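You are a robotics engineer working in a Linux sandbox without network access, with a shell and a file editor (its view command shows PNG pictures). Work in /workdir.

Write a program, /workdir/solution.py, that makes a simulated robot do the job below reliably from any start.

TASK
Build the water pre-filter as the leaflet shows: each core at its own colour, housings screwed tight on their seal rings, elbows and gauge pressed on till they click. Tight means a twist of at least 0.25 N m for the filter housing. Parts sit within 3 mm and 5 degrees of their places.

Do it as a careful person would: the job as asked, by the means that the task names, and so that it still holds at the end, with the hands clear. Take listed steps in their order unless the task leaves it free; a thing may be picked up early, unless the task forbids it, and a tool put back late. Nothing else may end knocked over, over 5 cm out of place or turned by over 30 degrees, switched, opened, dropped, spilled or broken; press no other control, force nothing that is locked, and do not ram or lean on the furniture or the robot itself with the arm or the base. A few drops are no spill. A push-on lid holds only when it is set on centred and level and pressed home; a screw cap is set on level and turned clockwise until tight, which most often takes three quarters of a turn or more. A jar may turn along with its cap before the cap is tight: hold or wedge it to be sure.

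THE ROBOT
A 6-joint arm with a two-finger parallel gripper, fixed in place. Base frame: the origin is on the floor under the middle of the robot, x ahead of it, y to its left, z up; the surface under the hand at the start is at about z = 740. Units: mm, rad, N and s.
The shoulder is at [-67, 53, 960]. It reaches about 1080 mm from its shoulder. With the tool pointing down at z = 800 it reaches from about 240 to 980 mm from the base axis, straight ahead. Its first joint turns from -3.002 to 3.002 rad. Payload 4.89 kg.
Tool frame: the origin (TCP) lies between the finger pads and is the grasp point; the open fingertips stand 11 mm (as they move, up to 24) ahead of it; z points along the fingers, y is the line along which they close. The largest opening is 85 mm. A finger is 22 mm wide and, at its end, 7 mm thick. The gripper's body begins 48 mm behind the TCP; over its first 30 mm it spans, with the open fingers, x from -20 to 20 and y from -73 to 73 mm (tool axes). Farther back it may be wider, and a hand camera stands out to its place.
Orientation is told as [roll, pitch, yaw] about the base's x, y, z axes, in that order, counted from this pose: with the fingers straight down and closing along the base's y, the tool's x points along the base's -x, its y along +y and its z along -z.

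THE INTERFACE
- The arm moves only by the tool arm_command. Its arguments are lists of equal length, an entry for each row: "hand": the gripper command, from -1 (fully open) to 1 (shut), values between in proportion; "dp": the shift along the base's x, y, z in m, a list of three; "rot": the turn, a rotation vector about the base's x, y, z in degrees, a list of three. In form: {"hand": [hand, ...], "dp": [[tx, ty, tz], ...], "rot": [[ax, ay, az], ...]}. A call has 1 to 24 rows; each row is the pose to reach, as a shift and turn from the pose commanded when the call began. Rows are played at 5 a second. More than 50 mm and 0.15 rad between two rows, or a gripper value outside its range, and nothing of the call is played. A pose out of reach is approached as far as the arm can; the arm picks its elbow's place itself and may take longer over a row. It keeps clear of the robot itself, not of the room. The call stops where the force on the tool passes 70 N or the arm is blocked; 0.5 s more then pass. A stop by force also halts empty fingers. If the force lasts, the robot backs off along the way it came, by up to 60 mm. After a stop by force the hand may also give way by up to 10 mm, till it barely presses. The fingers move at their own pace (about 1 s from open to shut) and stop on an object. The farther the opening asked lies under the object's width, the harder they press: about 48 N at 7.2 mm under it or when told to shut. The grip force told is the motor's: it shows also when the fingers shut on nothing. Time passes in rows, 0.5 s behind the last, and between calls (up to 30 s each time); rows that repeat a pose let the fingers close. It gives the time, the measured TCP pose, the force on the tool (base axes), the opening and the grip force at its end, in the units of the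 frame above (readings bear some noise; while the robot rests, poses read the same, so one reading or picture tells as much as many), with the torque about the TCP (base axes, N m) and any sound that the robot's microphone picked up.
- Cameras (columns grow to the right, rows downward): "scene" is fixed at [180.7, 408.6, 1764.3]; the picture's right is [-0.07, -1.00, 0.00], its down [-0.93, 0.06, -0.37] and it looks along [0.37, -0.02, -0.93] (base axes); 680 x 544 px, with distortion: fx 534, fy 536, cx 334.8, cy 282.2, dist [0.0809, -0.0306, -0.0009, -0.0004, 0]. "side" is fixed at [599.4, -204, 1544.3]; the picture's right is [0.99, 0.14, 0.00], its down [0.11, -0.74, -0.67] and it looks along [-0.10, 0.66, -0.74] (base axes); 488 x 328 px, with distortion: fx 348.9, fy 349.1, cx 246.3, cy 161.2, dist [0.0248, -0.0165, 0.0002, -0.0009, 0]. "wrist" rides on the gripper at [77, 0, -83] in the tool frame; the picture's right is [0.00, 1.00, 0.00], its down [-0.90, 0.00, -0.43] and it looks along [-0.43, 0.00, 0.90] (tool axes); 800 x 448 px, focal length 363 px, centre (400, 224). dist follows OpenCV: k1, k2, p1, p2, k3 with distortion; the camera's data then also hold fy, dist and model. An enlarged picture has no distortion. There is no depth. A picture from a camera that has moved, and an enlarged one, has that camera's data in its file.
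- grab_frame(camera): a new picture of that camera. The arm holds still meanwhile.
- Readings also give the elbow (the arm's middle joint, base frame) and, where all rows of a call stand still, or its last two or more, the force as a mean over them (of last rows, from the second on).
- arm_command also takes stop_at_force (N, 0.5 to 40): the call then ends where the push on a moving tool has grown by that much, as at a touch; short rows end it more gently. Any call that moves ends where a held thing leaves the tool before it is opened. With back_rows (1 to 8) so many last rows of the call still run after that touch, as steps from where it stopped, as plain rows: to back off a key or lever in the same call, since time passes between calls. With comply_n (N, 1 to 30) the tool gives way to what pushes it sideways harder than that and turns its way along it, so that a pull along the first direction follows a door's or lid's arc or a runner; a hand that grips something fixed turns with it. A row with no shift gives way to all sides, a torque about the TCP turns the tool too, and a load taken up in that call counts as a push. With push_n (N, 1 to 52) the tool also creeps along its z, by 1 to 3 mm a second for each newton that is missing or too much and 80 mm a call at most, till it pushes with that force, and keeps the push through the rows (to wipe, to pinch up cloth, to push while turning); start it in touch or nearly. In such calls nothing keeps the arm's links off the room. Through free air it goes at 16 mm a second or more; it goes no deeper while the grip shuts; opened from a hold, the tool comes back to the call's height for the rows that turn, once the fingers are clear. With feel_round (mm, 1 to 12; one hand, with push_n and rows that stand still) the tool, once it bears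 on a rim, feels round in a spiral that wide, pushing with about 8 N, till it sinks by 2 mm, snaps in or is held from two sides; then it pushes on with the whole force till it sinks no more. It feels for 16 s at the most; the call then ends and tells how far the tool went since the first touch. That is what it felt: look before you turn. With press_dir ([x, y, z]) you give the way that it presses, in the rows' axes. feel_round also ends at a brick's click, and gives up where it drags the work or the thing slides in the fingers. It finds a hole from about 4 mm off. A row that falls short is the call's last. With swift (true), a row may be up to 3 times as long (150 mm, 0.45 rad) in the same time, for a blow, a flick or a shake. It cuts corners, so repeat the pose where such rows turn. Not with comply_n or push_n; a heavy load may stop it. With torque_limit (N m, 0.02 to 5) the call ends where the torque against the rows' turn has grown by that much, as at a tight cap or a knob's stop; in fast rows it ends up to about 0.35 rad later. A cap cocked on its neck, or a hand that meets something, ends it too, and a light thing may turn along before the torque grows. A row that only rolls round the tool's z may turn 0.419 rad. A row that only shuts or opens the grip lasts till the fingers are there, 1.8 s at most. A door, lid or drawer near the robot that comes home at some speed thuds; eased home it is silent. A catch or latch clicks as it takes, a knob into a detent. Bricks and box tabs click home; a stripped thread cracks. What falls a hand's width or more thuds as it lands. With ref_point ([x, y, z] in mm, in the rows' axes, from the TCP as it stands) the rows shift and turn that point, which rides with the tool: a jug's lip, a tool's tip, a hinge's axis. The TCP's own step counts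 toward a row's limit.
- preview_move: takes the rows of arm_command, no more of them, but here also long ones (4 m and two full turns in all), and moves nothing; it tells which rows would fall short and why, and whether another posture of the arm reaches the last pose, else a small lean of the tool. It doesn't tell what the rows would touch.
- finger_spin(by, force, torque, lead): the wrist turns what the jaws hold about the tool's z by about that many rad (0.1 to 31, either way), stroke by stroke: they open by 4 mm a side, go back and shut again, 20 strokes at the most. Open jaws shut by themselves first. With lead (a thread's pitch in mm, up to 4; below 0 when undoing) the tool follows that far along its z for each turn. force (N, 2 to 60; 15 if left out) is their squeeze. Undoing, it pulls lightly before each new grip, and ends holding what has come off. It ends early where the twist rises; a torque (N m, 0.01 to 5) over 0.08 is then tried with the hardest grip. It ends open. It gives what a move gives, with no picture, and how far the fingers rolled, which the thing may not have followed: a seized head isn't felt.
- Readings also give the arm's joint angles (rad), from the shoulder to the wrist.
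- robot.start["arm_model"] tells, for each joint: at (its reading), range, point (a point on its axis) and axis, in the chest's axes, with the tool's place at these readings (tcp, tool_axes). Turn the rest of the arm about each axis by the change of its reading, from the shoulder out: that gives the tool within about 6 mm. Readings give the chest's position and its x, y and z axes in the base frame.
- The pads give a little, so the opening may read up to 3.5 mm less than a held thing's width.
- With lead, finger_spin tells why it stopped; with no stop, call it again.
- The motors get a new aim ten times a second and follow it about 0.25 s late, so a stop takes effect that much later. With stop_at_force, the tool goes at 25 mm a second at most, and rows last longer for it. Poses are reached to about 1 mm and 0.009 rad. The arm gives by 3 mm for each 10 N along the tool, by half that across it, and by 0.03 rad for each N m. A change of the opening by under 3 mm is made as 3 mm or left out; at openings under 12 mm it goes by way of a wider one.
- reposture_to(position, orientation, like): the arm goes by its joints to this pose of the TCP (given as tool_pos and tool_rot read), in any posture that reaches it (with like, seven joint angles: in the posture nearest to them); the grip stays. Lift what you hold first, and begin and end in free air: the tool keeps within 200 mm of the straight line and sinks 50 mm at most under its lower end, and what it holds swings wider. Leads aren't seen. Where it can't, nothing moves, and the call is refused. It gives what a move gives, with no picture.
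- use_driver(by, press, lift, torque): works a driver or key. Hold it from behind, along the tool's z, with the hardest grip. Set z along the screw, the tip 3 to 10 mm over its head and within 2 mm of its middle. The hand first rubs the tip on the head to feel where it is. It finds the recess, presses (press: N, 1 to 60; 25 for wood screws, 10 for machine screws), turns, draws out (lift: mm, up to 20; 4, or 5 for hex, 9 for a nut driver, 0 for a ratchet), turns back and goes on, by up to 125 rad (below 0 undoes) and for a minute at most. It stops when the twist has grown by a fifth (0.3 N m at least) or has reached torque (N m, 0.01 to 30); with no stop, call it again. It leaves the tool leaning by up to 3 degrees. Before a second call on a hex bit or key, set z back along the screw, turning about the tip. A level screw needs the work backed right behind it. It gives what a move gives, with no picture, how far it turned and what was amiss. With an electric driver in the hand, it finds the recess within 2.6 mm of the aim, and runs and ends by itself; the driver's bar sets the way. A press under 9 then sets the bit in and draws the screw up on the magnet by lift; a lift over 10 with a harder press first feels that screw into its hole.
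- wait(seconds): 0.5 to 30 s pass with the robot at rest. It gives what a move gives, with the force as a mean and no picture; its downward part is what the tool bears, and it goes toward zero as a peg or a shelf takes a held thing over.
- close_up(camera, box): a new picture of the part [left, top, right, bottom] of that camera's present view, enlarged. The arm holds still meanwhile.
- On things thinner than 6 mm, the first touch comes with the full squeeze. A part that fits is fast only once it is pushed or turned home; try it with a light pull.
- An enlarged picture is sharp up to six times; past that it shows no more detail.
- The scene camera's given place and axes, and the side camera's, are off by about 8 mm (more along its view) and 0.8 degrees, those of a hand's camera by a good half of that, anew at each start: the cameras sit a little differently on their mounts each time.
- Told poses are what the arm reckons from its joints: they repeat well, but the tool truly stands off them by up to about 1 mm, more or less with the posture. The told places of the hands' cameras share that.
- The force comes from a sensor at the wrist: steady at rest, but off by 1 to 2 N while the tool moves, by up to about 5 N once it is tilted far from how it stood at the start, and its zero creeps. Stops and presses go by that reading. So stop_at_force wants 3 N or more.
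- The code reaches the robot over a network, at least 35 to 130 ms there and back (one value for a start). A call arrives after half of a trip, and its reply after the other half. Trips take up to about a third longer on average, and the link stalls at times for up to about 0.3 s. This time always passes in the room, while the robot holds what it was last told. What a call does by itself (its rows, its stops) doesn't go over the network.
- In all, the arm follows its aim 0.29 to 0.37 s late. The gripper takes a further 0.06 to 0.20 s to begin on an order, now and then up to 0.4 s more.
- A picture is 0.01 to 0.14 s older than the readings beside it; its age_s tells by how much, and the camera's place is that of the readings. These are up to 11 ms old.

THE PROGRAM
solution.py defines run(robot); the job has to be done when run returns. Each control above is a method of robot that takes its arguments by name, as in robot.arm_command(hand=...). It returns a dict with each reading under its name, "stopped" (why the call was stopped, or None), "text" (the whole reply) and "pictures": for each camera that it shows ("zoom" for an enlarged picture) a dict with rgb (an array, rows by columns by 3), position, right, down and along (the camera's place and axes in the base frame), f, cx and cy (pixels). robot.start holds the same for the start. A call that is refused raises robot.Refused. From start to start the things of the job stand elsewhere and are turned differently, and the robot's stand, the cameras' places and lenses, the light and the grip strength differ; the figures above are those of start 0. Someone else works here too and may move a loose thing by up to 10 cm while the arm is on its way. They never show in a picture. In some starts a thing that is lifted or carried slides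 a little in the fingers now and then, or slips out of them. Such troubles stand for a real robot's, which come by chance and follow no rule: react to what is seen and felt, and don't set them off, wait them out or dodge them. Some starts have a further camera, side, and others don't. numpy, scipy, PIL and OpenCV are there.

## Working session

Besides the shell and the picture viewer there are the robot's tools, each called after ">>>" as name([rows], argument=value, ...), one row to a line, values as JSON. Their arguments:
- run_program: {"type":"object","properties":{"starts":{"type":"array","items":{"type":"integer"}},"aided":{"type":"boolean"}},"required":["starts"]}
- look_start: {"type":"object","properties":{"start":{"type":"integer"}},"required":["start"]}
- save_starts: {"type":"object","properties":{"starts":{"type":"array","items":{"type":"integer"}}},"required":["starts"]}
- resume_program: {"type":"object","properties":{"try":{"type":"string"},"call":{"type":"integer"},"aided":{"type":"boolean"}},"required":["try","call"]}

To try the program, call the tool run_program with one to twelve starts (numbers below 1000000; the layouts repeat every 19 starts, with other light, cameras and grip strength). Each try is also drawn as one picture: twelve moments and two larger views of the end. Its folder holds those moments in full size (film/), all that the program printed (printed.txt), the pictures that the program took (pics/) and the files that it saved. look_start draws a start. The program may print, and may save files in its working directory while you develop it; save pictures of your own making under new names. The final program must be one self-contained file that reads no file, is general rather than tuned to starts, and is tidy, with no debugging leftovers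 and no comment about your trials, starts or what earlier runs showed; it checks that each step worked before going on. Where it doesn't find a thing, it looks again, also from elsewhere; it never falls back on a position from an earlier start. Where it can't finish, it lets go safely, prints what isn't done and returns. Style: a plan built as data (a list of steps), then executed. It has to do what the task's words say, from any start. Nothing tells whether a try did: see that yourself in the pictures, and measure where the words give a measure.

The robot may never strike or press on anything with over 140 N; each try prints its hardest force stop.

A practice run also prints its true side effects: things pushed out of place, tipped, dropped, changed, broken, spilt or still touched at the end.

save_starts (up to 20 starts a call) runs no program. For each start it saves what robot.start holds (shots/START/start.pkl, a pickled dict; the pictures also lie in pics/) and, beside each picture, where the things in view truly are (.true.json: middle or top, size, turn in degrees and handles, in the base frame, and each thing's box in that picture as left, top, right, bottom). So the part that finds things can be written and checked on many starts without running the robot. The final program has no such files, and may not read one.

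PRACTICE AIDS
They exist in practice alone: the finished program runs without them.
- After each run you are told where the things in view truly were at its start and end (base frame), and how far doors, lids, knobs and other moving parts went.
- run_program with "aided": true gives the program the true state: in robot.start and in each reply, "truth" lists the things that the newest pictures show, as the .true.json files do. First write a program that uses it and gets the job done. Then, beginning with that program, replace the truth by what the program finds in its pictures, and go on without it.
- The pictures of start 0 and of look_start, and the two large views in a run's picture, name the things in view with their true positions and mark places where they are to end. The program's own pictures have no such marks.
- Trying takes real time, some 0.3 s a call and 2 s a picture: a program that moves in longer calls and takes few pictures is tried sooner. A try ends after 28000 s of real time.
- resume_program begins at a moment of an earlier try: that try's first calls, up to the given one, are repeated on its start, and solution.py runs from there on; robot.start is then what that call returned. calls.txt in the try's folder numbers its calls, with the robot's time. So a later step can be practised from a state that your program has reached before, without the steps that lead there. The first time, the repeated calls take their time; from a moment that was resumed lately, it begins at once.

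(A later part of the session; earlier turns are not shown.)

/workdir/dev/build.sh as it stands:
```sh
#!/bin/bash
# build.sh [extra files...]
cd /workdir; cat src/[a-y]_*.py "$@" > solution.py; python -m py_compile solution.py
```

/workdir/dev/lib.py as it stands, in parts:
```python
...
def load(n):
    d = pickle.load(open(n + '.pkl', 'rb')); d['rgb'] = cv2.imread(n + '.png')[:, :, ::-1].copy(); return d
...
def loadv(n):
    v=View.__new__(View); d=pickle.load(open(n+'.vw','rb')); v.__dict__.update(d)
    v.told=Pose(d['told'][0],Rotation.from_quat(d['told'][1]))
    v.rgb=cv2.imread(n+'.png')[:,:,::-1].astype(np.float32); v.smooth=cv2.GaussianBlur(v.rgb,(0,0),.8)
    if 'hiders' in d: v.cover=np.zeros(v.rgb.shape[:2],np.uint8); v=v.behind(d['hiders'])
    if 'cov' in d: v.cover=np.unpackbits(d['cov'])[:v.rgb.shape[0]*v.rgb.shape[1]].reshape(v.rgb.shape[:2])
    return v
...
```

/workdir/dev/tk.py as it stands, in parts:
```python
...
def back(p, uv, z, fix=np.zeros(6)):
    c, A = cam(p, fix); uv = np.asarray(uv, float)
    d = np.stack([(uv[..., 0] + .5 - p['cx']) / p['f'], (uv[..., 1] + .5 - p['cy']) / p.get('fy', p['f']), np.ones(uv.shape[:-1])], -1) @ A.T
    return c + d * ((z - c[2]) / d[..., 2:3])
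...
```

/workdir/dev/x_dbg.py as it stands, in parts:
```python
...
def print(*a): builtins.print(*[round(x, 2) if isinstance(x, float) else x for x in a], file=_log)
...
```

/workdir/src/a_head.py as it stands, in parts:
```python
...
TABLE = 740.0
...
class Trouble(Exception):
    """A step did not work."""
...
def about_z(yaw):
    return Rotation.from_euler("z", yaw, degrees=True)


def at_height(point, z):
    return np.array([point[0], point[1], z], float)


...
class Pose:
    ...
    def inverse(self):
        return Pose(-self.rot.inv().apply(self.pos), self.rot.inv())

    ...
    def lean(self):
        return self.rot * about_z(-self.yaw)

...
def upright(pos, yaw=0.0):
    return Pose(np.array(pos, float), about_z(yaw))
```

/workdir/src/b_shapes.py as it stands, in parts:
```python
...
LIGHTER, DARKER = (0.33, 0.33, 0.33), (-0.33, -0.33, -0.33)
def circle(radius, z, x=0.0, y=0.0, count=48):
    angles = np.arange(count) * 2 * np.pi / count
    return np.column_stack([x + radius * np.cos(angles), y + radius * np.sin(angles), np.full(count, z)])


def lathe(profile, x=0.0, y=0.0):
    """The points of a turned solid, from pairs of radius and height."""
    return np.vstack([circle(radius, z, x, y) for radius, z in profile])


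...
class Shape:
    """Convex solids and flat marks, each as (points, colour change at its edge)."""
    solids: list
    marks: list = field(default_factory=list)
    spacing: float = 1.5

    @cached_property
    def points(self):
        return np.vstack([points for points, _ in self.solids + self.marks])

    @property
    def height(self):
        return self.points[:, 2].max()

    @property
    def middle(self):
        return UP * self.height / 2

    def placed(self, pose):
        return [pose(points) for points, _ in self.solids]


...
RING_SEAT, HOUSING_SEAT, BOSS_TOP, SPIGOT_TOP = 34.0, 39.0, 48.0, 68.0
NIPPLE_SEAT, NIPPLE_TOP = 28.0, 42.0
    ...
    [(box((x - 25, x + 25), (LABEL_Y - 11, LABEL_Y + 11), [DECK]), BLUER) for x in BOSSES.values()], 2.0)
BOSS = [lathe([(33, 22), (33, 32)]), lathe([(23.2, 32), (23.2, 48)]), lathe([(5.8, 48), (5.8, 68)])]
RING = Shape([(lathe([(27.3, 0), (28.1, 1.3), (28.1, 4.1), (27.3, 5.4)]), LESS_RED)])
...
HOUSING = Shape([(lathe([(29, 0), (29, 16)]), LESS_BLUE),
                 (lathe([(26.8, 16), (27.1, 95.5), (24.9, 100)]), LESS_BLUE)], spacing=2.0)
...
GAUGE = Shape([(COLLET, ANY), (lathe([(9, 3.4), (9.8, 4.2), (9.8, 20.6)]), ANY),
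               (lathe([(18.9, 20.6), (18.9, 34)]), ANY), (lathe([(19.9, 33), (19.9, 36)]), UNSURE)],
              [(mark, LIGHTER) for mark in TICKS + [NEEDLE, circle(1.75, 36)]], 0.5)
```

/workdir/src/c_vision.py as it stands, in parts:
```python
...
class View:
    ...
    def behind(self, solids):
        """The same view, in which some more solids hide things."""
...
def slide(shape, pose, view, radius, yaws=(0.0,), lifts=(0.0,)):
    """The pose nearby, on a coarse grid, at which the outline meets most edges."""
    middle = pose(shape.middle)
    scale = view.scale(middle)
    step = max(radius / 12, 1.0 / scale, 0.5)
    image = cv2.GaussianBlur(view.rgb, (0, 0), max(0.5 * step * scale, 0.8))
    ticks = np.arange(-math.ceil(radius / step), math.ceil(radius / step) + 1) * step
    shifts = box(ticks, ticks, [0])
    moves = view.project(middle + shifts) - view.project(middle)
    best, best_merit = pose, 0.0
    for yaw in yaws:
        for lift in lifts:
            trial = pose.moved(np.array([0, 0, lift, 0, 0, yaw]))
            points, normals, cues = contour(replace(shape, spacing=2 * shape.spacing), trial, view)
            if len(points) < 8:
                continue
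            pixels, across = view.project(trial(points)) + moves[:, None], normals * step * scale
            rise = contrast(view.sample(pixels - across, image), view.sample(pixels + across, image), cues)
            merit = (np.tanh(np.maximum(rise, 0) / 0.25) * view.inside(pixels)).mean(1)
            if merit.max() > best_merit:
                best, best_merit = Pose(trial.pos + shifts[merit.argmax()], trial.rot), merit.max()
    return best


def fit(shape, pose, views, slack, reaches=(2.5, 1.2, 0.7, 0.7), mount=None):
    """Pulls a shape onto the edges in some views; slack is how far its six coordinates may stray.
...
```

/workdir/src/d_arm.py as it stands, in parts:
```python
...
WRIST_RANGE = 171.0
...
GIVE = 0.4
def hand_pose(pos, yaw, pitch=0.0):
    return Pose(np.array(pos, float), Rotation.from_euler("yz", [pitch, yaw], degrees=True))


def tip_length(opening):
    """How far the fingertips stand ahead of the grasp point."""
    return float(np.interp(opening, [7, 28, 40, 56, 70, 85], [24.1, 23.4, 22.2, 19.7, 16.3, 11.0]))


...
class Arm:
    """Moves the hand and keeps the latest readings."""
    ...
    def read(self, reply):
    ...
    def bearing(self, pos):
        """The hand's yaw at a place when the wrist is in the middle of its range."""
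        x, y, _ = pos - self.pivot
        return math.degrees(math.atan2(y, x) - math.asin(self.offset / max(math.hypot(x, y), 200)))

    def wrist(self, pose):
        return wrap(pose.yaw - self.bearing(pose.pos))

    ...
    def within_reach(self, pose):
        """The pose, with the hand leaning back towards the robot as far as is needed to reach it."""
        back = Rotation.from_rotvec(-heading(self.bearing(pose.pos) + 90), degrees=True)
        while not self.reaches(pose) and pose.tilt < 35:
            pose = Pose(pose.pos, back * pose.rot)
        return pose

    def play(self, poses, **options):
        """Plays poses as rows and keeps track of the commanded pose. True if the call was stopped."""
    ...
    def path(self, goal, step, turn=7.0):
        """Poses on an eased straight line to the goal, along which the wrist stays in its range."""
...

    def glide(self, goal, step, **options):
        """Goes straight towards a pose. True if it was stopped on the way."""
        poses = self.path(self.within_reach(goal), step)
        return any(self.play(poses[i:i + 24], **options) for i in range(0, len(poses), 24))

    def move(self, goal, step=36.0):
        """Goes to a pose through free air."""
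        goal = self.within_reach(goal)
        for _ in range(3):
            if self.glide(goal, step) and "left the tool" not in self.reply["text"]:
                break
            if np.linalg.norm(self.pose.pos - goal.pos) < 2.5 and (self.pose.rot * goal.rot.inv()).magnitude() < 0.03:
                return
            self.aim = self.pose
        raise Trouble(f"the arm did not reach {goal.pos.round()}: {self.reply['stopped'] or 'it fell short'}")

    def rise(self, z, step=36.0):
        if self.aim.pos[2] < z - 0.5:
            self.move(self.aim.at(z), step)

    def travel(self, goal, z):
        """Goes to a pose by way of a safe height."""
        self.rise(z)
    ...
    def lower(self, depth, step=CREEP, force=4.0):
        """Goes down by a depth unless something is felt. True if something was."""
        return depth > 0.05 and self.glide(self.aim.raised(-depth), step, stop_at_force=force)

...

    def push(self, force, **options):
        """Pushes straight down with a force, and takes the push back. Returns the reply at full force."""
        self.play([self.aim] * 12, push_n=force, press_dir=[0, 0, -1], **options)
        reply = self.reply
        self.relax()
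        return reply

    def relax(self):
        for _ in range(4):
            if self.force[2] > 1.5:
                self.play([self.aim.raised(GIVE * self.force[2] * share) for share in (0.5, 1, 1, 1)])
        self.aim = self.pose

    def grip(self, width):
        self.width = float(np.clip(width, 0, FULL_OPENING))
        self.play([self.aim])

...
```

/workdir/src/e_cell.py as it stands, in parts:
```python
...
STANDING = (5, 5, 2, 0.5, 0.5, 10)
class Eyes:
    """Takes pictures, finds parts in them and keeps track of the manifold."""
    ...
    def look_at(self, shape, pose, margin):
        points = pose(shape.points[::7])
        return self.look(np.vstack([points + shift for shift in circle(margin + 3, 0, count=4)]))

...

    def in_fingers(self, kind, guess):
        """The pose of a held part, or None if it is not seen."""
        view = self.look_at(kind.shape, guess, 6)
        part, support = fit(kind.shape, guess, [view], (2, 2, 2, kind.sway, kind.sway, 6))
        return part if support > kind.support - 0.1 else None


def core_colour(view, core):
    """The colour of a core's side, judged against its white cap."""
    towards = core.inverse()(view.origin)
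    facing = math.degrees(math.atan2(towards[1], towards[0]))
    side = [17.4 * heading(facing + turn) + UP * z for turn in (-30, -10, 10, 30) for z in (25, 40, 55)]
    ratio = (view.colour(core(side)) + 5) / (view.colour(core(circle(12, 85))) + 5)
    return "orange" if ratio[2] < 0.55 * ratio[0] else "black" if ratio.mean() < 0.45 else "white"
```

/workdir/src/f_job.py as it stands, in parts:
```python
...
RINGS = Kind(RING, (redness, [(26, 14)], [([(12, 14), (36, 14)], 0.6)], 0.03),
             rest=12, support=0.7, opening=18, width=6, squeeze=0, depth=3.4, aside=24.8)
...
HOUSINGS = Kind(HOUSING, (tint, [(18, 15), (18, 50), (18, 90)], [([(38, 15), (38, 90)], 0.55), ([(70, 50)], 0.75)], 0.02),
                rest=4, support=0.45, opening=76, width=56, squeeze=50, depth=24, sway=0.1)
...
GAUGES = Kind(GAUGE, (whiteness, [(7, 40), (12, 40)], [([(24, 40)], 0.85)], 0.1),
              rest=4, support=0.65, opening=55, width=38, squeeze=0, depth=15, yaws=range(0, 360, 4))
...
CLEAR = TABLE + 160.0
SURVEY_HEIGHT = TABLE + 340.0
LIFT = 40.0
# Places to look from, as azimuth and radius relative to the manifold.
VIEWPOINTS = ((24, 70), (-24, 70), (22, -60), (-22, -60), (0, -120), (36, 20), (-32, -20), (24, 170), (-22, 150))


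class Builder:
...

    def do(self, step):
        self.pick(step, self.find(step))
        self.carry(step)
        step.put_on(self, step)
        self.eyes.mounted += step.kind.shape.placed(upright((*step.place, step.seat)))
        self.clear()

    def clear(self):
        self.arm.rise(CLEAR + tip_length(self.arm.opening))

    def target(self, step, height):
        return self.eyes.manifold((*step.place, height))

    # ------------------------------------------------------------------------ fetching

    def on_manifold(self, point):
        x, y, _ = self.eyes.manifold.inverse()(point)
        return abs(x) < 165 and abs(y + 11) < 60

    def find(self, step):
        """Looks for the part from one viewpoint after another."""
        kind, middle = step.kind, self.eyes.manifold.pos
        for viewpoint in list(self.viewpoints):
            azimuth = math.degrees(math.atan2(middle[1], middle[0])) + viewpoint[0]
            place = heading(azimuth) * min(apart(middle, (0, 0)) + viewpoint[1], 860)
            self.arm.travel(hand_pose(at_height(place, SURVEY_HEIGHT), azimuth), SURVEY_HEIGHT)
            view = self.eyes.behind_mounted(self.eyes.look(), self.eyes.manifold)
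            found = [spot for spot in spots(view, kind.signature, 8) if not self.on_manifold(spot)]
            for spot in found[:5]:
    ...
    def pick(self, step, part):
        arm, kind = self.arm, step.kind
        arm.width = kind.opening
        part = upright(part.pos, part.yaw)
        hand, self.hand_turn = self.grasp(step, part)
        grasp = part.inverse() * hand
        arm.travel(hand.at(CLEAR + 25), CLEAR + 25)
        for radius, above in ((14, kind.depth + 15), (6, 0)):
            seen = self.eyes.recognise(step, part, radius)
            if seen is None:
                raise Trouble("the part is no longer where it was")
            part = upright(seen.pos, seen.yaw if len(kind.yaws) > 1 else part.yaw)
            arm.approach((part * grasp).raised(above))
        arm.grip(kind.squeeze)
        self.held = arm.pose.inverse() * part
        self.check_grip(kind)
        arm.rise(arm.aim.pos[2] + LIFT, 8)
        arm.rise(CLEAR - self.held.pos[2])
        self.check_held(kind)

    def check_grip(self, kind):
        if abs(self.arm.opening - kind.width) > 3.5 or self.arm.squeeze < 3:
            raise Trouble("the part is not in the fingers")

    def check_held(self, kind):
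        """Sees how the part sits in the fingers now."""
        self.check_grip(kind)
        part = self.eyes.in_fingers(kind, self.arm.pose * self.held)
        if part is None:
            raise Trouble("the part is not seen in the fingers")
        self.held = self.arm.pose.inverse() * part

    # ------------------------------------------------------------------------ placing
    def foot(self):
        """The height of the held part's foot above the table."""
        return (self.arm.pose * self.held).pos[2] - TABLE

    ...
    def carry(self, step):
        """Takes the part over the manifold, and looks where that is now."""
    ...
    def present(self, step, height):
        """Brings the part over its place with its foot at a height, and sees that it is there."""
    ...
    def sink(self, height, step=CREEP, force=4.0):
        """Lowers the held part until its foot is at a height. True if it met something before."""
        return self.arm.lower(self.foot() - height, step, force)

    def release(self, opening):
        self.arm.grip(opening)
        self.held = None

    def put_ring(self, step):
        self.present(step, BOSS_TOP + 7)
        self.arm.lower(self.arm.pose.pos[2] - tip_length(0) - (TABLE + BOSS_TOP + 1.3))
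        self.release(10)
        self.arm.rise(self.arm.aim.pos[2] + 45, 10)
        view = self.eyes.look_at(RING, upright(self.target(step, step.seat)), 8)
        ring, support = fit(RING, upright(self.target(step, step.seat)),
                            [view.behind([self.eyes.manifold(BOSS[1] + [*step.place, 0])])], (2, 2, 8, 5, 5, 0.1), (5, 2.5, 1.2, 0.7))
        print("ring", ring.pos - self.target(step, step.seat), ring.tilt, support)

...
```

View /workdir/v/a.png

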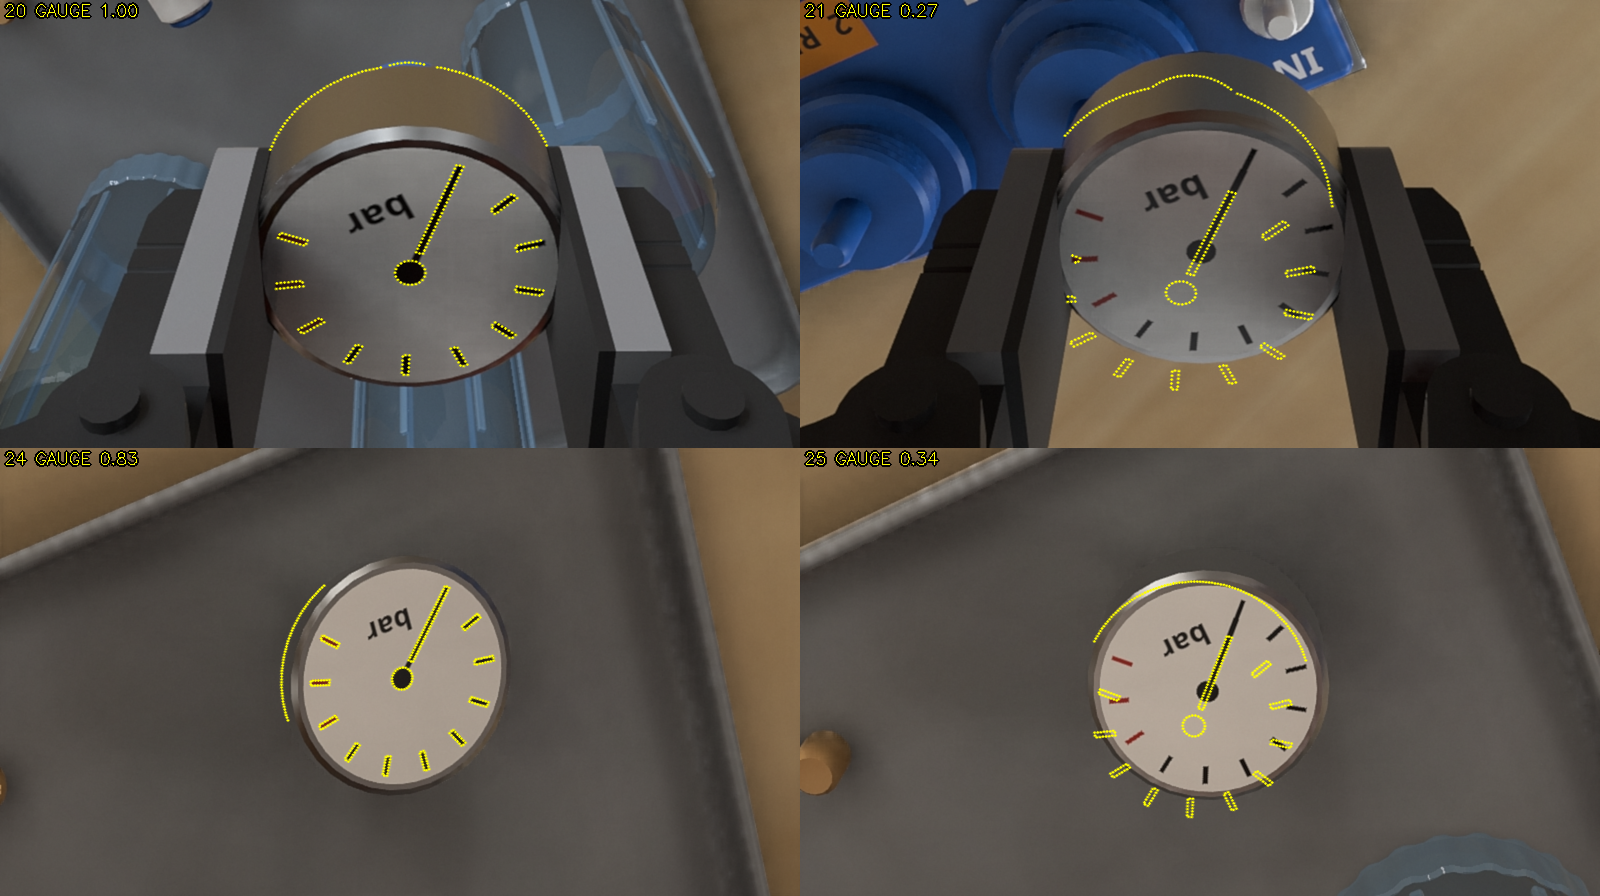

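```bash
cd /workdir && python - <<'E'
s=open('src/b_shapes.py').read()
s=s.replace('''    spacing: float = 1.5
''','''    spacing: float = 1.5
    rough: "Shape" = None   # a plainer, round shape by which it is found first
''')
s=s.replace("circle(1.75, 36)]], 0.5)","circle(1.75, 36)]], 0.5,\n              Shape([], [(circle(17.5, 36), DARKER), (circle(1.75, 36), LIGHTER)]))")
open('src/b_shapes.py','w').write(s)
s=open('src/c_vision.py').read()
s=s.replace('''meets most edges."""
''','''meets most edges."""
    if shape.rough:
        pose, radius = slide(shape.rough, pose, view, radius), 2.0
''')
s=s.replace("    step = max(radius / 12, 1.0 / scale, 0.5)\n","    step = max(radius / 14, 1.0 / scale, 0.4)\n")
open('src/c_vision.py','w').write(s)
s=open('src/e_cell.py').read()
i=s.index('    def in_fingers'); j=s.index('def core_colour')
s=s[:i]+'''    def in_fingers(self, kind, guess):
        """The pose of a held part, or None if it is not seen. It may have slid or swung."""
        view = self.look_at(kind.shape, guess, 10)
        part, support = fit(kind.shape, guess, [view], (2, 2, 2, kind.sway, kind.sway, 6))
        if support < kind.support + 0.2:
            hand = self.arm.pose
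            yaws = range(-24, 25, 4) if len(kind.yaws) > 1 else (0,)
            for swing in (0, -8, 8, -16, 16):
                swung = hand * hand_pose((0, 0, -3), 0, swing) * hand.inverse() * guess
                other = fit(kind.shape, slide(kind.shape, swung, view, 12, yaws), [view], (6, 6, 6, 4, 4, 6))
                if other[1] > support + 0.08:
                    part, support = other
        return part if support > kind.support - 0.1 else None


'''+s[j:]
open('src/e_cell.py','w').write(s)
E
cat > dev/t12.py <<'E'
exec(open('/workdir/dev/lib.py').read())
def F(r,n):
    v=loadv(glob.glob(f'runs/{r}*/f{n:03d}_*.vw')[0][:-3]); e=v.extra; return v,Pose(e[0],Rotation.from_quat(e[1])),Pose(e[2],Rotation.from_quat(e[3]))
v,P0,P=F('018_start3',25); Q,s=fit(GAUGE,slide(GAUGE,P0,v,14),[v],STANDING); print(Q.pos,s)
t=time.time(); v,P0,P=F('018_start3',24); Q,s=fit(GAUGE,slide(GAUGE,upright(P0.pos+[5,5,0]),v,14,range(0,360,4)),[v],STANDING); print(Q.pos,Q.yaw,s,time.time()-t)
v,P0,P=F('018_start16',21)
st=pickle.load(open('shots/16/start.pkl','rb'))
class R: start=st
arm=Arm(R); eyes=Eyes(R,arm); arm.pose=v.told*eyes.camera.inverse(); eyes.look_at=lambda *a:v
t=time.time(); Q=eyes.in_fingers(GAUGES,P0); print(time.time()-t)
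for X in (P0,Q):
    h=arm.pose.inverse()*X; print(h.pos,h((0,0,36)),h.lean.as_rotvec(degrees=True),h.yaw)
E
python dev/t12.py
```

```text
[524.07 311.51 743.92] 0.7815384615384615
[524.3  311.2  744.08] -45.04844509999015 0.8317152103559871 0.44211435317993164
0.5379626750946045
[  1.97  -0.26 -43.9 ] [ 1.98 -0.04 -7.9 ] [-0.34  0.02 -0.  ] -65.40800121004233
[ -0.85   0.08 -47.44] [ -0.68   0.09 -11.44] [-0.    0.27  0.  ] -67.46373576694945
```

```bash
cd /workdir && python - <<'E'
s=open('src/d_arm.py').read()
i=s.index('    def glide'); j=s.index('    def rise')
s=s[:i]+'''    def glide(self, goal, step, **options):
        """Goes straight towards a pose. True if it was stopped on the way."""
        poses = self.path(self.within_reach(goal), step)
        poses += poses[-1:] * 2 * (step > 5)
        return any(self.play(poses[i:i + 24], **options) for i in range(0, len(poses), 24))

    def arrived(self):
        miss = self.pose.inverse() * self.aim
        return np.linalg.norm(miss.pos) < 2 and miss.rot.magnitude() < 0.03

    def move(self, goal, step=36.0):
        """Goes to a pose through free air."""
        for _ in range(3):
            if self.glide(goal, step):
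                if "left the tool" not in self.reply["text"]:
                    break
            elif self.arrived() or not self.play([self.aim] * 3) and self.arrived():
                return
            self.aim = self.pose
        raise Trouble(f"the arm did not reach {goal.pos.round()}: {self.reply['stopped'] or 'it fell short'}")

'''+s[j:]
i=s.index('    def push'); j=s.index('    def relax')
s=s[:i]+'''    def feel_round(self):
        """Feels for a hole under what the hand holds, with a light push."""
        self.play([self.aim] * 12, push_n=10, press_dir=[0, 0, -1], feel_round=3)
        self.relax()

    def press(self, force, travel):
        """Presses down ever harder, giving way sideways. True as soon as something snaps home."""
        floor = self.pose.pos[2] - travel
        for _ in range(20):
            if self.force[2] > force or self.pose.pos[2] < floor:
                break
            way = at_height(self.force * GIVE / 3, -2.5)
            stopped = self.play([Pose(self.aim.pos + share * way, self.aim.rot) for share in (0.3, 0.7, 1, 1, 1)])
            if "snap" in str(self.reply.get("heard")) or "click" in str(self.reply.get("heard")):
                return True
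            if stopped:
                break
        return False

'''+s[j:]
s=s.replace('''    def relax(self):
''','''    def relax(self):
        """Takes back any downward push."""
''')
open('src/d_arm.py','w').write(s)

s=open('src/e_cell.py').read()
s=s.replace('''    def in_fingers(self, kind, guess):
        """The pose of a held part, or None if it is not seen. It may have slid or swung."""
        view = self.look_at(kind.shape, guess, 10)
        part, support = fit(kind.shape, guess, [view], (2, 2, 2, kind.sway, kind.sway, 6))
        if support < kind.support + 0.2:
            hand = self.arm.pose
''','''    def in_fingers(self, kind, held):
        """The pose of a held part in the hand's frame, or None if it is not seen. It may have slid or swung."""
        view = self.look_at(kind.shape, self.arm.pose * held, 10)
        hand = self.arm.pose
        part, support = fit(kind.shape, hand * held, [view], (2, 2, 2, kind.sway, kind.sway, 6))
        if support < kind.support + 0.2:
''').replace("hand * hand_pose((0, 0, -3), 0, swing) * hand.inverse() * guess","hand * hand_pose((0, 0, -3), 0, swing) * held").replace("return part if support > kind.support - 0.1 else None","return hand.inverse() * part if support > kind.support - 0.1 else None")
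open('src/e_cell.py','w').write(s)

s=open('src/f_job.py').read()
s=s.replace('''        part = self.eyes.in_fingers(kind, self.arm.pose * self.held)
        if part is None:
            raise Trouble("the part is not seen in the fingers")
        self.held = self.arm.pose.inverse() * part
''','''        held = self.eyes.in_fingers(kind, self.held)
        if held is None:
            raise Trouble("the part is not seen in the fingers")
        self.held = held
''')
i=s.index('    def do('); j=s.index('    def target')
s=s[:i]+'''    def do(self, step):
        for attempt in range(ATTEMPTS):
            try:
                if self.held is None:
                    self.pick(step, self.find(step))
                self.carry(step)
                step.put_on(self, step)
                self.eyes.mounted += step.kind.shape.placed(upright((*step.place, step.seat)))
                self.clear()
                return
            except Trouble as trouble:
                reason = trouble
                self.recover(step)
        raise reason

    def clear(self):
        """Rises until the fingers, and what they hold, are above everything on the table."""
        self.arm.rise(CLEAR + (25 if self.held is None else -self.held.pos[2]))

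    def recover(self, step):
        self.arm.relax()
        if self.held is not None and not self.holds(step.kind):
            self.held = None
        if self.held is None:
            self.arm.grip(max(self.arm.width, self.arm.opening + 8))
        self.clear()

'''+s[j:]
s=s.replace("LIFT = 40.0\n","LIFT = 40.0\nATTEMPTS = 4\nTIGHT = 0.6\n")
s=s.replace('''    def check_grip(self, kind):
        if abs(self.arm.opening - kind.width) > 3.5 or self.arm.squeeze < 3:
''','''    def holds(self, kind):
        return abs(self.arm.opening - kind.width) < 3.6 and self.arm.squeeze > 3

    def check_grip(self, kind):
        if not self.holds(kind):
''')
s=s.replace("        arm.rise(CLEAR - self.held.pos[2])\n","        self.clear()\n")
i=s.index('    def put_ring')
s=s[:i]+'''    def seen_on(self, step):
        """How the part sits relative to its place, seen from just above. None if it is not there."""
        place = upright(self.target(step, step.seat), self.eyes.manifold.yaw)
        view = self.eyes.look_at(step.kind.shape, place, 8)
        if step.kind is RINGS:
            view = view.behind([self.eyes.manifold(THREAD + [*step.place, 0])])
        part, support = fit(step.kind.shape, place, [view], (2, 2, 6, 3, 3, 6), (4, 2.5, 1.2, 0.7))
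        return place.inverse() * part if support > step.kind.support - 0.1 else None

    def put_ring(self, step):
        arm = self.arm
        self.present(step, BOSS_TOP + 7)
        arm.lower(arm.pose.pos[2] - tip_length(0) - (TABLE + BOSS_TOP + 1.3))
        self.release(10)
        arm.rise(arm.aim.pos[2] + 45, 10)
        ring = self.seen_on(step)
        print("ring", ring and (ring.pos, ring.tilt))
        if ring is None or np.linalg.norm(ring.pos) > 2.5 or ring.tilt > 4:
            raise Trouble("the ring does not lie on its seat")

    def put_core(self, step):
        self.present(step, SPIGOT_TOP + 6)
        if self.sink(SPIGOT_TOP - 4):
            self.arm.feel_round()
        if self.sink(step.seat + 3, 1) or not self.sink(step.seat - 5):
            raise Trouble("the core did not go onto its spigot")
        print("core foot", self.foot())
        self.release(50)
        self.arm.rise(self.arm.aim.pos[2] + 45, 10)
        core = self.seen_on(step)
        print("core", core and (core.pos, core.tilt))
        if core is None or np.linalg.norm(core.pos) > 2.5 or core.tilt > 4:
            raise Trouble("the core does not stand on its seat")

    def put_housing(self, step):
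        self.present(step, BOSS_TOP + 8)
        if not self.sink(BOSS_TOP - 5):
            raise Trouble("the housing did not meet its thread")
        print("housing foot", self.foot())
        self.release(SCREWING_OPENING)
        self.screw(step)

    def regrip(self, step, turned):
        """Takes the housing anew with the wrist wound back."""
        arm = self.arm
        arm.grip(SCREWING_OPENING)
        arm.aim = arm.pose
        top = BOSS_TOP + HOUSING.height - PITCH * min(turned, FULL_TURN) / 360
        middle = self.target(step, top - HOUSINGS.depth + tip_length(HOUSINGS.width))
        arm.move(hand_pose(middle, arm.bearing(middle) + WRIST_RANGE - 1))
        arm.grip(HOUSINGS.squeeze)
        self.check_grip(HOUSINGS)

    def screw(self, step):
        """Turns the housing clockwise, stroke by stroke, until it is tight."""
        arm, turned, sunk, fine, tight = self.arm, 0.0, 0.0, 0, 0
        self.regrip(step, turned)
        while tight < 2:
            if turned > FULL_TURN + 500:
                raise Trouble("the housing does not get tight")
            room = arm.wrist(arm.aim) + WRIST_RANGE
            if room < 12:
                self.regrip(step, turned)
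                continue
            before, height = arm.wrist(arm.pose), arm.pose.pos[2]
            if fine:
                arm.turn([0.75, 0.75, 0, 0])
                fine, tight = fine - 1, tight + 1 if arm.twist > TIGHT else 0
            else:
                pace, room = (20, min(room, FULL_TURN - 100 - turned)) if turned < FULL_TURN - 125 else (5, room)
                count = min(math.ceil(room / pace), 24)
                if arm.turn([min(room / count, pace)] * count, push_n=8, torque_limit=0.3):
                    fine = 20
            turned += before - arm.wrist(arm.pose)
            sunk += height - arm.pose.pos[2]
            print("screw", turned, sunk, arm.twist, arm.force)
        arm.grip(SCREWING_OPENING)
        arm.aim = arm.pose
        if turned < FULL_TURN - 300:
            raise Trouble("the housing got tight too early")

    def put_fitting(self, step):
        arm = self.arm
        self.present(step, NIPPLE_TOP + 7)
        for _ in range(3):
            self.sink(step.seat - 3)
            if self.foot() < step.seat + 5:
                break
            arm.feel_round()
        else:
            raise Trouble("the fitting did not go onto its nipple")
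        print("fitting foot", self.foot())
        snapped = arm.press(56, 7)
        print("pressed", snapped, self.foot(), arm.force)
        arm.relax()
        self.release(step.kind.opening)
        arm.rise(arm.aim.pos[2] + 25, 10)
        fitting = self.seen_on(step)
        print("fitting", fitting and (fitting.pos, fitting.tilt, fitting.yaw))
        if not snapped:
            raise Trouble("the fitting did not click")
'''
s=s.replace("TIGHT = 0.6\n","TIGHT = 0.6\nPITCH = 3.0\nFULL_TURN = 360 * (BOSS_TOP - HOUSING_SEAT) / PITCH\nSCREWING_OPENING = 68.0\n")
open('src/f_job.py','w').write(s)
s=open('src/d_arm.py').read()
s=s.replace('''    def feel_round''','''    def turn(self, angles, **options):
        """Turns the hand clockwise, by one angle in each row. True if it was stopped."""
        return self.play([Pose(self.aim.pos, about_z(-angle) * self.aim.rot) for angle in np.cumsum(angles)], **options)

    def feel_round''')
open('src/d_arm.py','w').write(s)
s=open('src/b_shapes.py').read()
s=s.replace("BOSS = [lathe([(33, 22), (33, 32)]), lathe([(23.2, 32), (23.2, 48)]), lathe","THREAD = lathe([(23.2, 34), (23.2, 48)])\nBOSS = [lathe([(33, 22), (33, 32)]), THREAD, lathe")
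open('src/b_shapes.py','w').write(s)
E
dev/build.sh dev/x_dbg.py
```

```text
(no output)
```

>>> run_program(starts=[5,17])

```text
start 5: the program ran to its end; ended at 1180 s after 594 calls; force stops 0; side effects: none; picture: runs/019_start5/film.png
truly, at the start (base frame, mm): filter manifold middle [504.0, 611.0, 774.0], turned 51.0 degrees; seal ring middle [159.0, 857.0, 754.0], turned -37.0 degrees; white filter core middle [231.0, 953.0, 786.0], turned -37.0 degrees; seal ring middle [219.0, 812.0, 754.0], turned -37.0 degrees; orange filter core middle [291.0, 908.0, 786.0], turned -37.0 degrees; seal ring middle [280.0, 767.0, 754.0], turned -37.0 degrees; black filter core middle [351.0, 863.0, 786.0], turned -37.0 degrees; filter housing middle [679.0, 488.0, 794.0], turned -45.0 degrees; filter housing middle [785.0, 488.0, 794.0], turned -45.0 degrees; filter housing middle [785.0, 382.0, 794.0], turned -45.0 degrees; elbow fitting middle [682.0, 364.0, 761.0], turned -45.0 degrees; elbow fitting middle [725.0, 321.0, 761.0], turned -45.0 degrees; pressure gauge middle [631.0, 419.0, 762.0], turned -45.0 degrees
truly, at the end (base frame, mm): filter manifold middle [499.0, 610.0, 774.0], turned 50.0 degrees; seal ring middle [439.0, 554.0, 776.0], turned 10.0 degrees; white filter core middle [439.0, 554.0, 830.0], turned 46.0 degrees; seal ring middle [544.0, 681.0, 776.0], turned 4.0 degrees; orange filter core middle [491.0, 618.0, 830.0], turned 33.0 degrees; seal ring middle [491.0, 618.0, 776.0], turned 38.0 degrees; black filter core middle [543.0, 680.0, 830.0], turned 39.0 degrees; filter housing middle [438.0, 554.0, 829.0], turned 30.0 degrees; filter housing middle [491.0, 617.0, 829.0], turned 63.0 degrees; filter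 housing middle [543.0, 681.0, 829.0], turned 71.0 degrees; elbow fitting middle [578.0, 731.0, 785.0], turned 49.0 degrees; elbow fitting middle [396.0, 510.0, 785.0], turned 50.0 degrees; pressure gauge middle [438.0, 482.0, 786.0], turned 51.0 degrees; filter housing tray middle [750.0, 452.0, 748.0], turned -45.0 degrees

start 17: the program ran to its end; ended at 1073 s after 549 calls; force stops 0; side effects: none; picture: runs/019_start17/film.png
truly, at the start (base frame, mm): filter manifold middle [355.0, 500.0, 774.0], turned -120.0 degrees; seal ring middle [100.0, 800.0, 754.0], turned -50.0 degrees; white filter core middle [192.0, 878.0, 786.0], turned -50.0 degrees; seal ring middle [149.0, 743.0, 754.0], turned -50.0 degrees; orange filter core middle [240.0, 821.0, 786.0], turned -50.0 degrees; seal ring middle [198.0, 686.0, 754.0], turned -50.0 degrees; black filter core middle [289.0, 764.0, 786.0], turned -50.0 degrees; filter housing middle [608.0, 417.0, 794.0], turned -45.0 degrees; filter housing middle [714.0, 417.0, 794.0], turned -45.0 degrees; filter housing middle [714.0, 311.0, 794.0], turned -45.0 degrees; elbow fitting middle [611.0, 293.0, 761.0], turned -45.0 degrees; elbow fitting middle [654.0, 251.0, 761.0], turned -45.0 degrees; pressure gauge middle [560.0, 348.0, 762.0], turned -45.0 degrees; filter housing tray middle [679.0, 382.0, 748.0], turned -45.0 degrees
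truly, at the end (base frame, mm): filter manifold middle [355.0, 500.0, 774.0], turned -120.0 degrees; seal ring middle [406.0, 566.0, 776.0], turned -153.0 degrees; white filter core middle [405.0, 565.0, 830.0], turned -138.0 degrees; seal ring middle [323.0, 424.0, 776.0], turned -150.0 degrees; orange filter core middle [364.0, 495.0, 830.0], turned -147.0 degrees; seal ring middle [364.0, 495.0, 776.0], turned 89.0 degrees; black filter core middle [323.0, 424.0, 830.0], turned -143.0 degrees; filter housing middle [323.0, 424.0, 829.0], turned -108.0 degrees; filter housing middle [364.0, 495.0, 829.0], turned -149.0 degrees; filter housing middle [405.0, 565.0, 829.0], turned -95.0 degrees; elbow fitting middle [296.0, 369.0, 785.0], turned -121.0 degrees; elbow fitting middle [440.0, 616.0, 785.0], turned -120.0 degrees; pressure gauge middle [394.0, 637.0, 786.0], turned -120.0 degrees; filter core tray middle [225.0, 808.0, 748.0], turned -50.0 degrees; pre-filter leaflet middle [659.0, 777.0, 873.0], turned -45.0 degrees; filter housing tray middle [679.0, 383.0, 748.0], turned -45.0 degrees
```

```bash
cd /workdir; for r in runs/019*; do echo $r; grep -v '^   f\|held\|^screw' $r/log.txt | cut -c1-170 | sed 's/the force on the tool changed by as much as was ask//; s/array//g'; done
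```

```text
runs/019_start17
== seal ring at the white label t 27.6 call 9
ring (([-0.96, -0.15,  0.57]), 0.934034461645086)
== seal ring at the orange label t 83.2 call 41
ring (([-1.02, -0.43,  0.37]), 1.0265199193209564)
== seal ring at the black label t 143.3 call 74
ring (([-1.02, -0.44,  0.46]), 1.0453562506728806)
== white core t 196.4 call 106
  # 149 stopped in row 14:  heard None [406.7, 564.3, 865.6] F [0.1, 0.2, 1.0] op 34.3
core foot 47.94
core (([ 0.29, -0.31, -0.06]), 0.030592041734134528)
== orange core t 275.0 call 153
  # 181 stopped in row 13:  heard None [366.3, 493.6, 865.1] F [0.0, 0.1, 0.6] op 35.7
core foot 47.81
core (([ 0.07, -0.34, -0.31]), 0.0708834790540928)
== black core t 331.8 call 185
  # 214 stopped in row 13:  heard None [324.7, 423.3, 865.0] F [-0.1, -0.6, 0.2] op 35.3
core foot 47.55
core (([-0.46, -0.63, -0.31]), 0.0265943923100874)
== housing over the white core t 390.3 call 218
  # 253 stopped in row 21:  heard None [406.2, 565.1, 884.9] F [0.4, 0.4, -2.3] op 57.0
housing foot 48.08
  # 284 stopped in row 15: the torque grew by the amount asked; the commanded  heard None [407.2, 564.8, 874.3] F [0.6, 0.8, 0.6] op 56.3
== housing over the orange core t 539.5 call 289
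  # 314 stopped in row 22:  heard None [365.3, 493.5, 883.8] F [1.4, -0.4, -0.1] op 56.3
housing foot 48.16
  # 345 stopped in row 15: the torque grew by the amount asked; the commanded  heard None [366.0, 493.5, 874.4] F [-2.3, -1.5, 0.8] op 57.0
== housing over the black core t 696.5 call 360
  # 389 stopped in row 21:  heard None [322.1, 424.7, 883.6] F [-0.3, -0.2, -0.7] op 56.0
housing foot 47.84
  # 420 stopped in row 15: the torque grew by the amount asked; the commanded  heard None [325.1, 422.5, 874.5] F [-0.8, -1.3, 2.6] op 55.3
== elbow at IN t 842.5 call 426
  # 453 stopped in row 24:  heard None [439.8, 617.9, 824.5] F [-0.2, 0.7, 1.0] op 28.0
  # 456 stopped in row 12:  heard None [439.6, 615.4, 812.0] F [-0.4, 0.8, 1.6] op 28.0
fitting foot 29.79
  # 462 None heard snap [440.2, 615.3, 810.1] F [-1.7, -2.3, 26.4] op 28.0
pressed True 27.9 [-1.5  -2.14 26.26]
fitting (([-0.29,  0.09,  0.33]), 1.0706956217395576, 0.7002697884871054)
== elbow at OUT t 920.5 call 468
  # 498 stopped in row 8: e heard None [298.3, 369.5, 811.0] F [-0.9, 0.7, 0.8] op 28.0
fitting foot 29.16
  # 503 None heard snap [297.4, 369.2, 809.3] F [-5.0, -1.6, 29.9] op 28.0
pressed True 27.42 [-5.3  -1.74 29.83]
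fitting (([0.05, 0.28, 0.09]), 1.1001315464290122, -0.31821767218460195)
== pressure gauge t 996.0 call 508
  # 534 stopped in row 5: e heard None [394.0, 637.0, 825.3] F [0.4, 0.0, 0.3] op 35.3
  # 537 stopped in row 13:  heard None [394.2, 635.0, 814.0] F [0.2, 0.4, 0.7] op 35.3
fitting foot 29.63
  # 543 None heard snap [394.2, 636.1, 812.5] F [-0.9, 0.8, 25.0] op 35.3
pressed True 28.12 [-2.25 -1.32 27.01]
fitting (([-0.15, -0.3 ,  0.3 ]), 0.25919939033534023, 0.1483824359893049)
runs/019_start5
== seal ring at the white label t 27.2 call 9
ring (([ 0.19, -1.18, -0.1 ]), 0.714433432310525)
== seal ring at the orange label t 83.5 call 41
ring (([ 0.26, -0.07, -0.02]), 0.7982635536436351)
== seal ring at the black label t 134.8 call 71
ring (([ 0.27, -0.86, -0.06]), 0.8006199712226804)
== white core t 187.9 call 103
  # 133 stopped in row 15:  heard None [443.9, 552.5, 867.4] F [1.0, 1.5, 0.2] op 36.1
!! TROUBLE ('the core did not go onto its spigot',) call 133
  # 144 stopped in row 24:  heard None [443.2, 552.6, 885.3] F [-1.3, -0.8, 1.9] op 36.1
  # 147 stopped in row 13:  heard None [444.6, 553.6, 864.8] F [-1.1, -0.1, 1.7] op 36.1
core foot 47.22
core (([-0.19, -0.48, -0.23]), 0.3815627356998168)
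== orange core t 274.1 call 151
  # 178 stopped in row 9: e heard None [495.8, 617.1, 875.1] F [-0.2, 0.0, -0.3] op 34.8
!! TROUBLE ('the core did not go onto its spigot',) call 178
  # 193 stopped in row 13:  heard None [495.1, 617.3, 871.3] F [-0.3, 0.4, 0.2] op 34.8
!! TROUBLE ('the core did not go onto its spigot',) call 193
  # 204 stopped in row 24:  heard None [494.5, 616.2, 884.4] F [-0.8, 0.2, 1.0] op 34.3
  # 207 stopped in row 8: e heard None [495.7, 618.4, 863.7] F [-0.7, -0.5, 0.6] op 34.3
core foot 46.63
core (([ 0.06,  0.15, -0.35]), 0.37148167985028296)
== black core t 380.1 call 211
  # 241 stopped in row 16:  heard None [548.6, 679.9, 865.3] F [0.1, 0.9, 1.0] op 35.2
core foot 47.55
core (([-0.79, -0.21, -0.4 ]), 0.3808848533388879)
== housing over the white core t 439.0 call 245
  # 276 stopped in row 21:  heard None [443.4, 553.4, 885.2] F [0.0, 0.4, -0.8] op 55.7
housing foot 48.33
  # 306 stopped in row 15: the torque grew by the amount asked; the commanded  heard None [444.2, 553.3, 875.0] F [-0.6, -0.2, 1.9] op 56.8
== housing over the orange core t 599.2 call 321
  # 347 stopped in row 22:  heard None [494.1, 616.5, 885.6] F [-0.1, -0.1, 0.4] op 55.7
housing foot 49.23
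  # 377 stopped in row 14: the torque grew by the amount asked; the commanded  heard None [495.2, 616.5, 873.9] F [-1.0, -2.1, 2.3] op 56.8
== housing over the black core t 751.2 call 391
  # 419 stopped in row 24:  heard None [540.5, 682.5, 887.1] F [0.1, -0.3, -0.3] op 56.8
housing foot 48.01
  # 449 stopped in row 15: the torque grew by the amount asked; the commanded  heard None [547.0, 679.3, 874.9] F [-1.1, 0.4, -0.2] op 55.2
== elbow at IN t 892.4 call 454
  # 479 stopped in row 5: e heard None [398.4, 510.5, 823.1] F [-1.5, -0.1, -0.3] op 27.9
  # 482 stopped in row 7: e heard None [400.1, 511.0, 810.2] F [-1.2, -0.1, -0.4] op 27.9
fitting foot 28.21
  # 487 None heard snap [399.4, 510.3, 808.8] F [-3.6, -5.0, 24.9] op 27.9
pressed True 26.79 [-3.49 -4.98 24.99]
fitting (([ 0.47, -0.27, -0.18]), 1.082603280206556, -0.34143847690288)
== elbow at OUT t 966.2 call 493
  # 521 stopped in row 18:  heard None [579.8, 730.1, 815.3] F [-0.8, 0.2, -0.3] op 28.8
  # 524 stopped in row 13:  heard None [577.8, 732.6, 810.8] F [-3.8, -0.4, -0.4] op 28.8
fitting foot 29.06
  # 532 None heard snap [578.4, 732.5, 808.8] F [1.6, -2.5, 28.1] op 28.8
pressed True 27.11 [ 1.69 -2.57 28.16]
fitting (([0.09, 1.72, 0.35]), 0.7632950572338552, -1.1013434439367416)
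== pressure gauge t 1067.1 call 542
  # 577 stopped in row 24:  heard None [441.4, 480.2, 824.6] F [-0.3, 0.0, 0.3] op 35.2
  # 580 stopped in row 5: e heard None [439.5, 479.7, 813.2] F [-0.2, 2.6, -0.8] op 35.2
fitting foot 29.4
  # 586 None heard snap [439.3, 480.7, 811.4] F [-2.0, 1.8, 28.2] op 35.2
pressed True 27.59 [-2.55  1.58 28.87]
fitting (([-1.2 ,  3.11, -0.11]), 0.09075646273786785, -0.06547071990769382)
```

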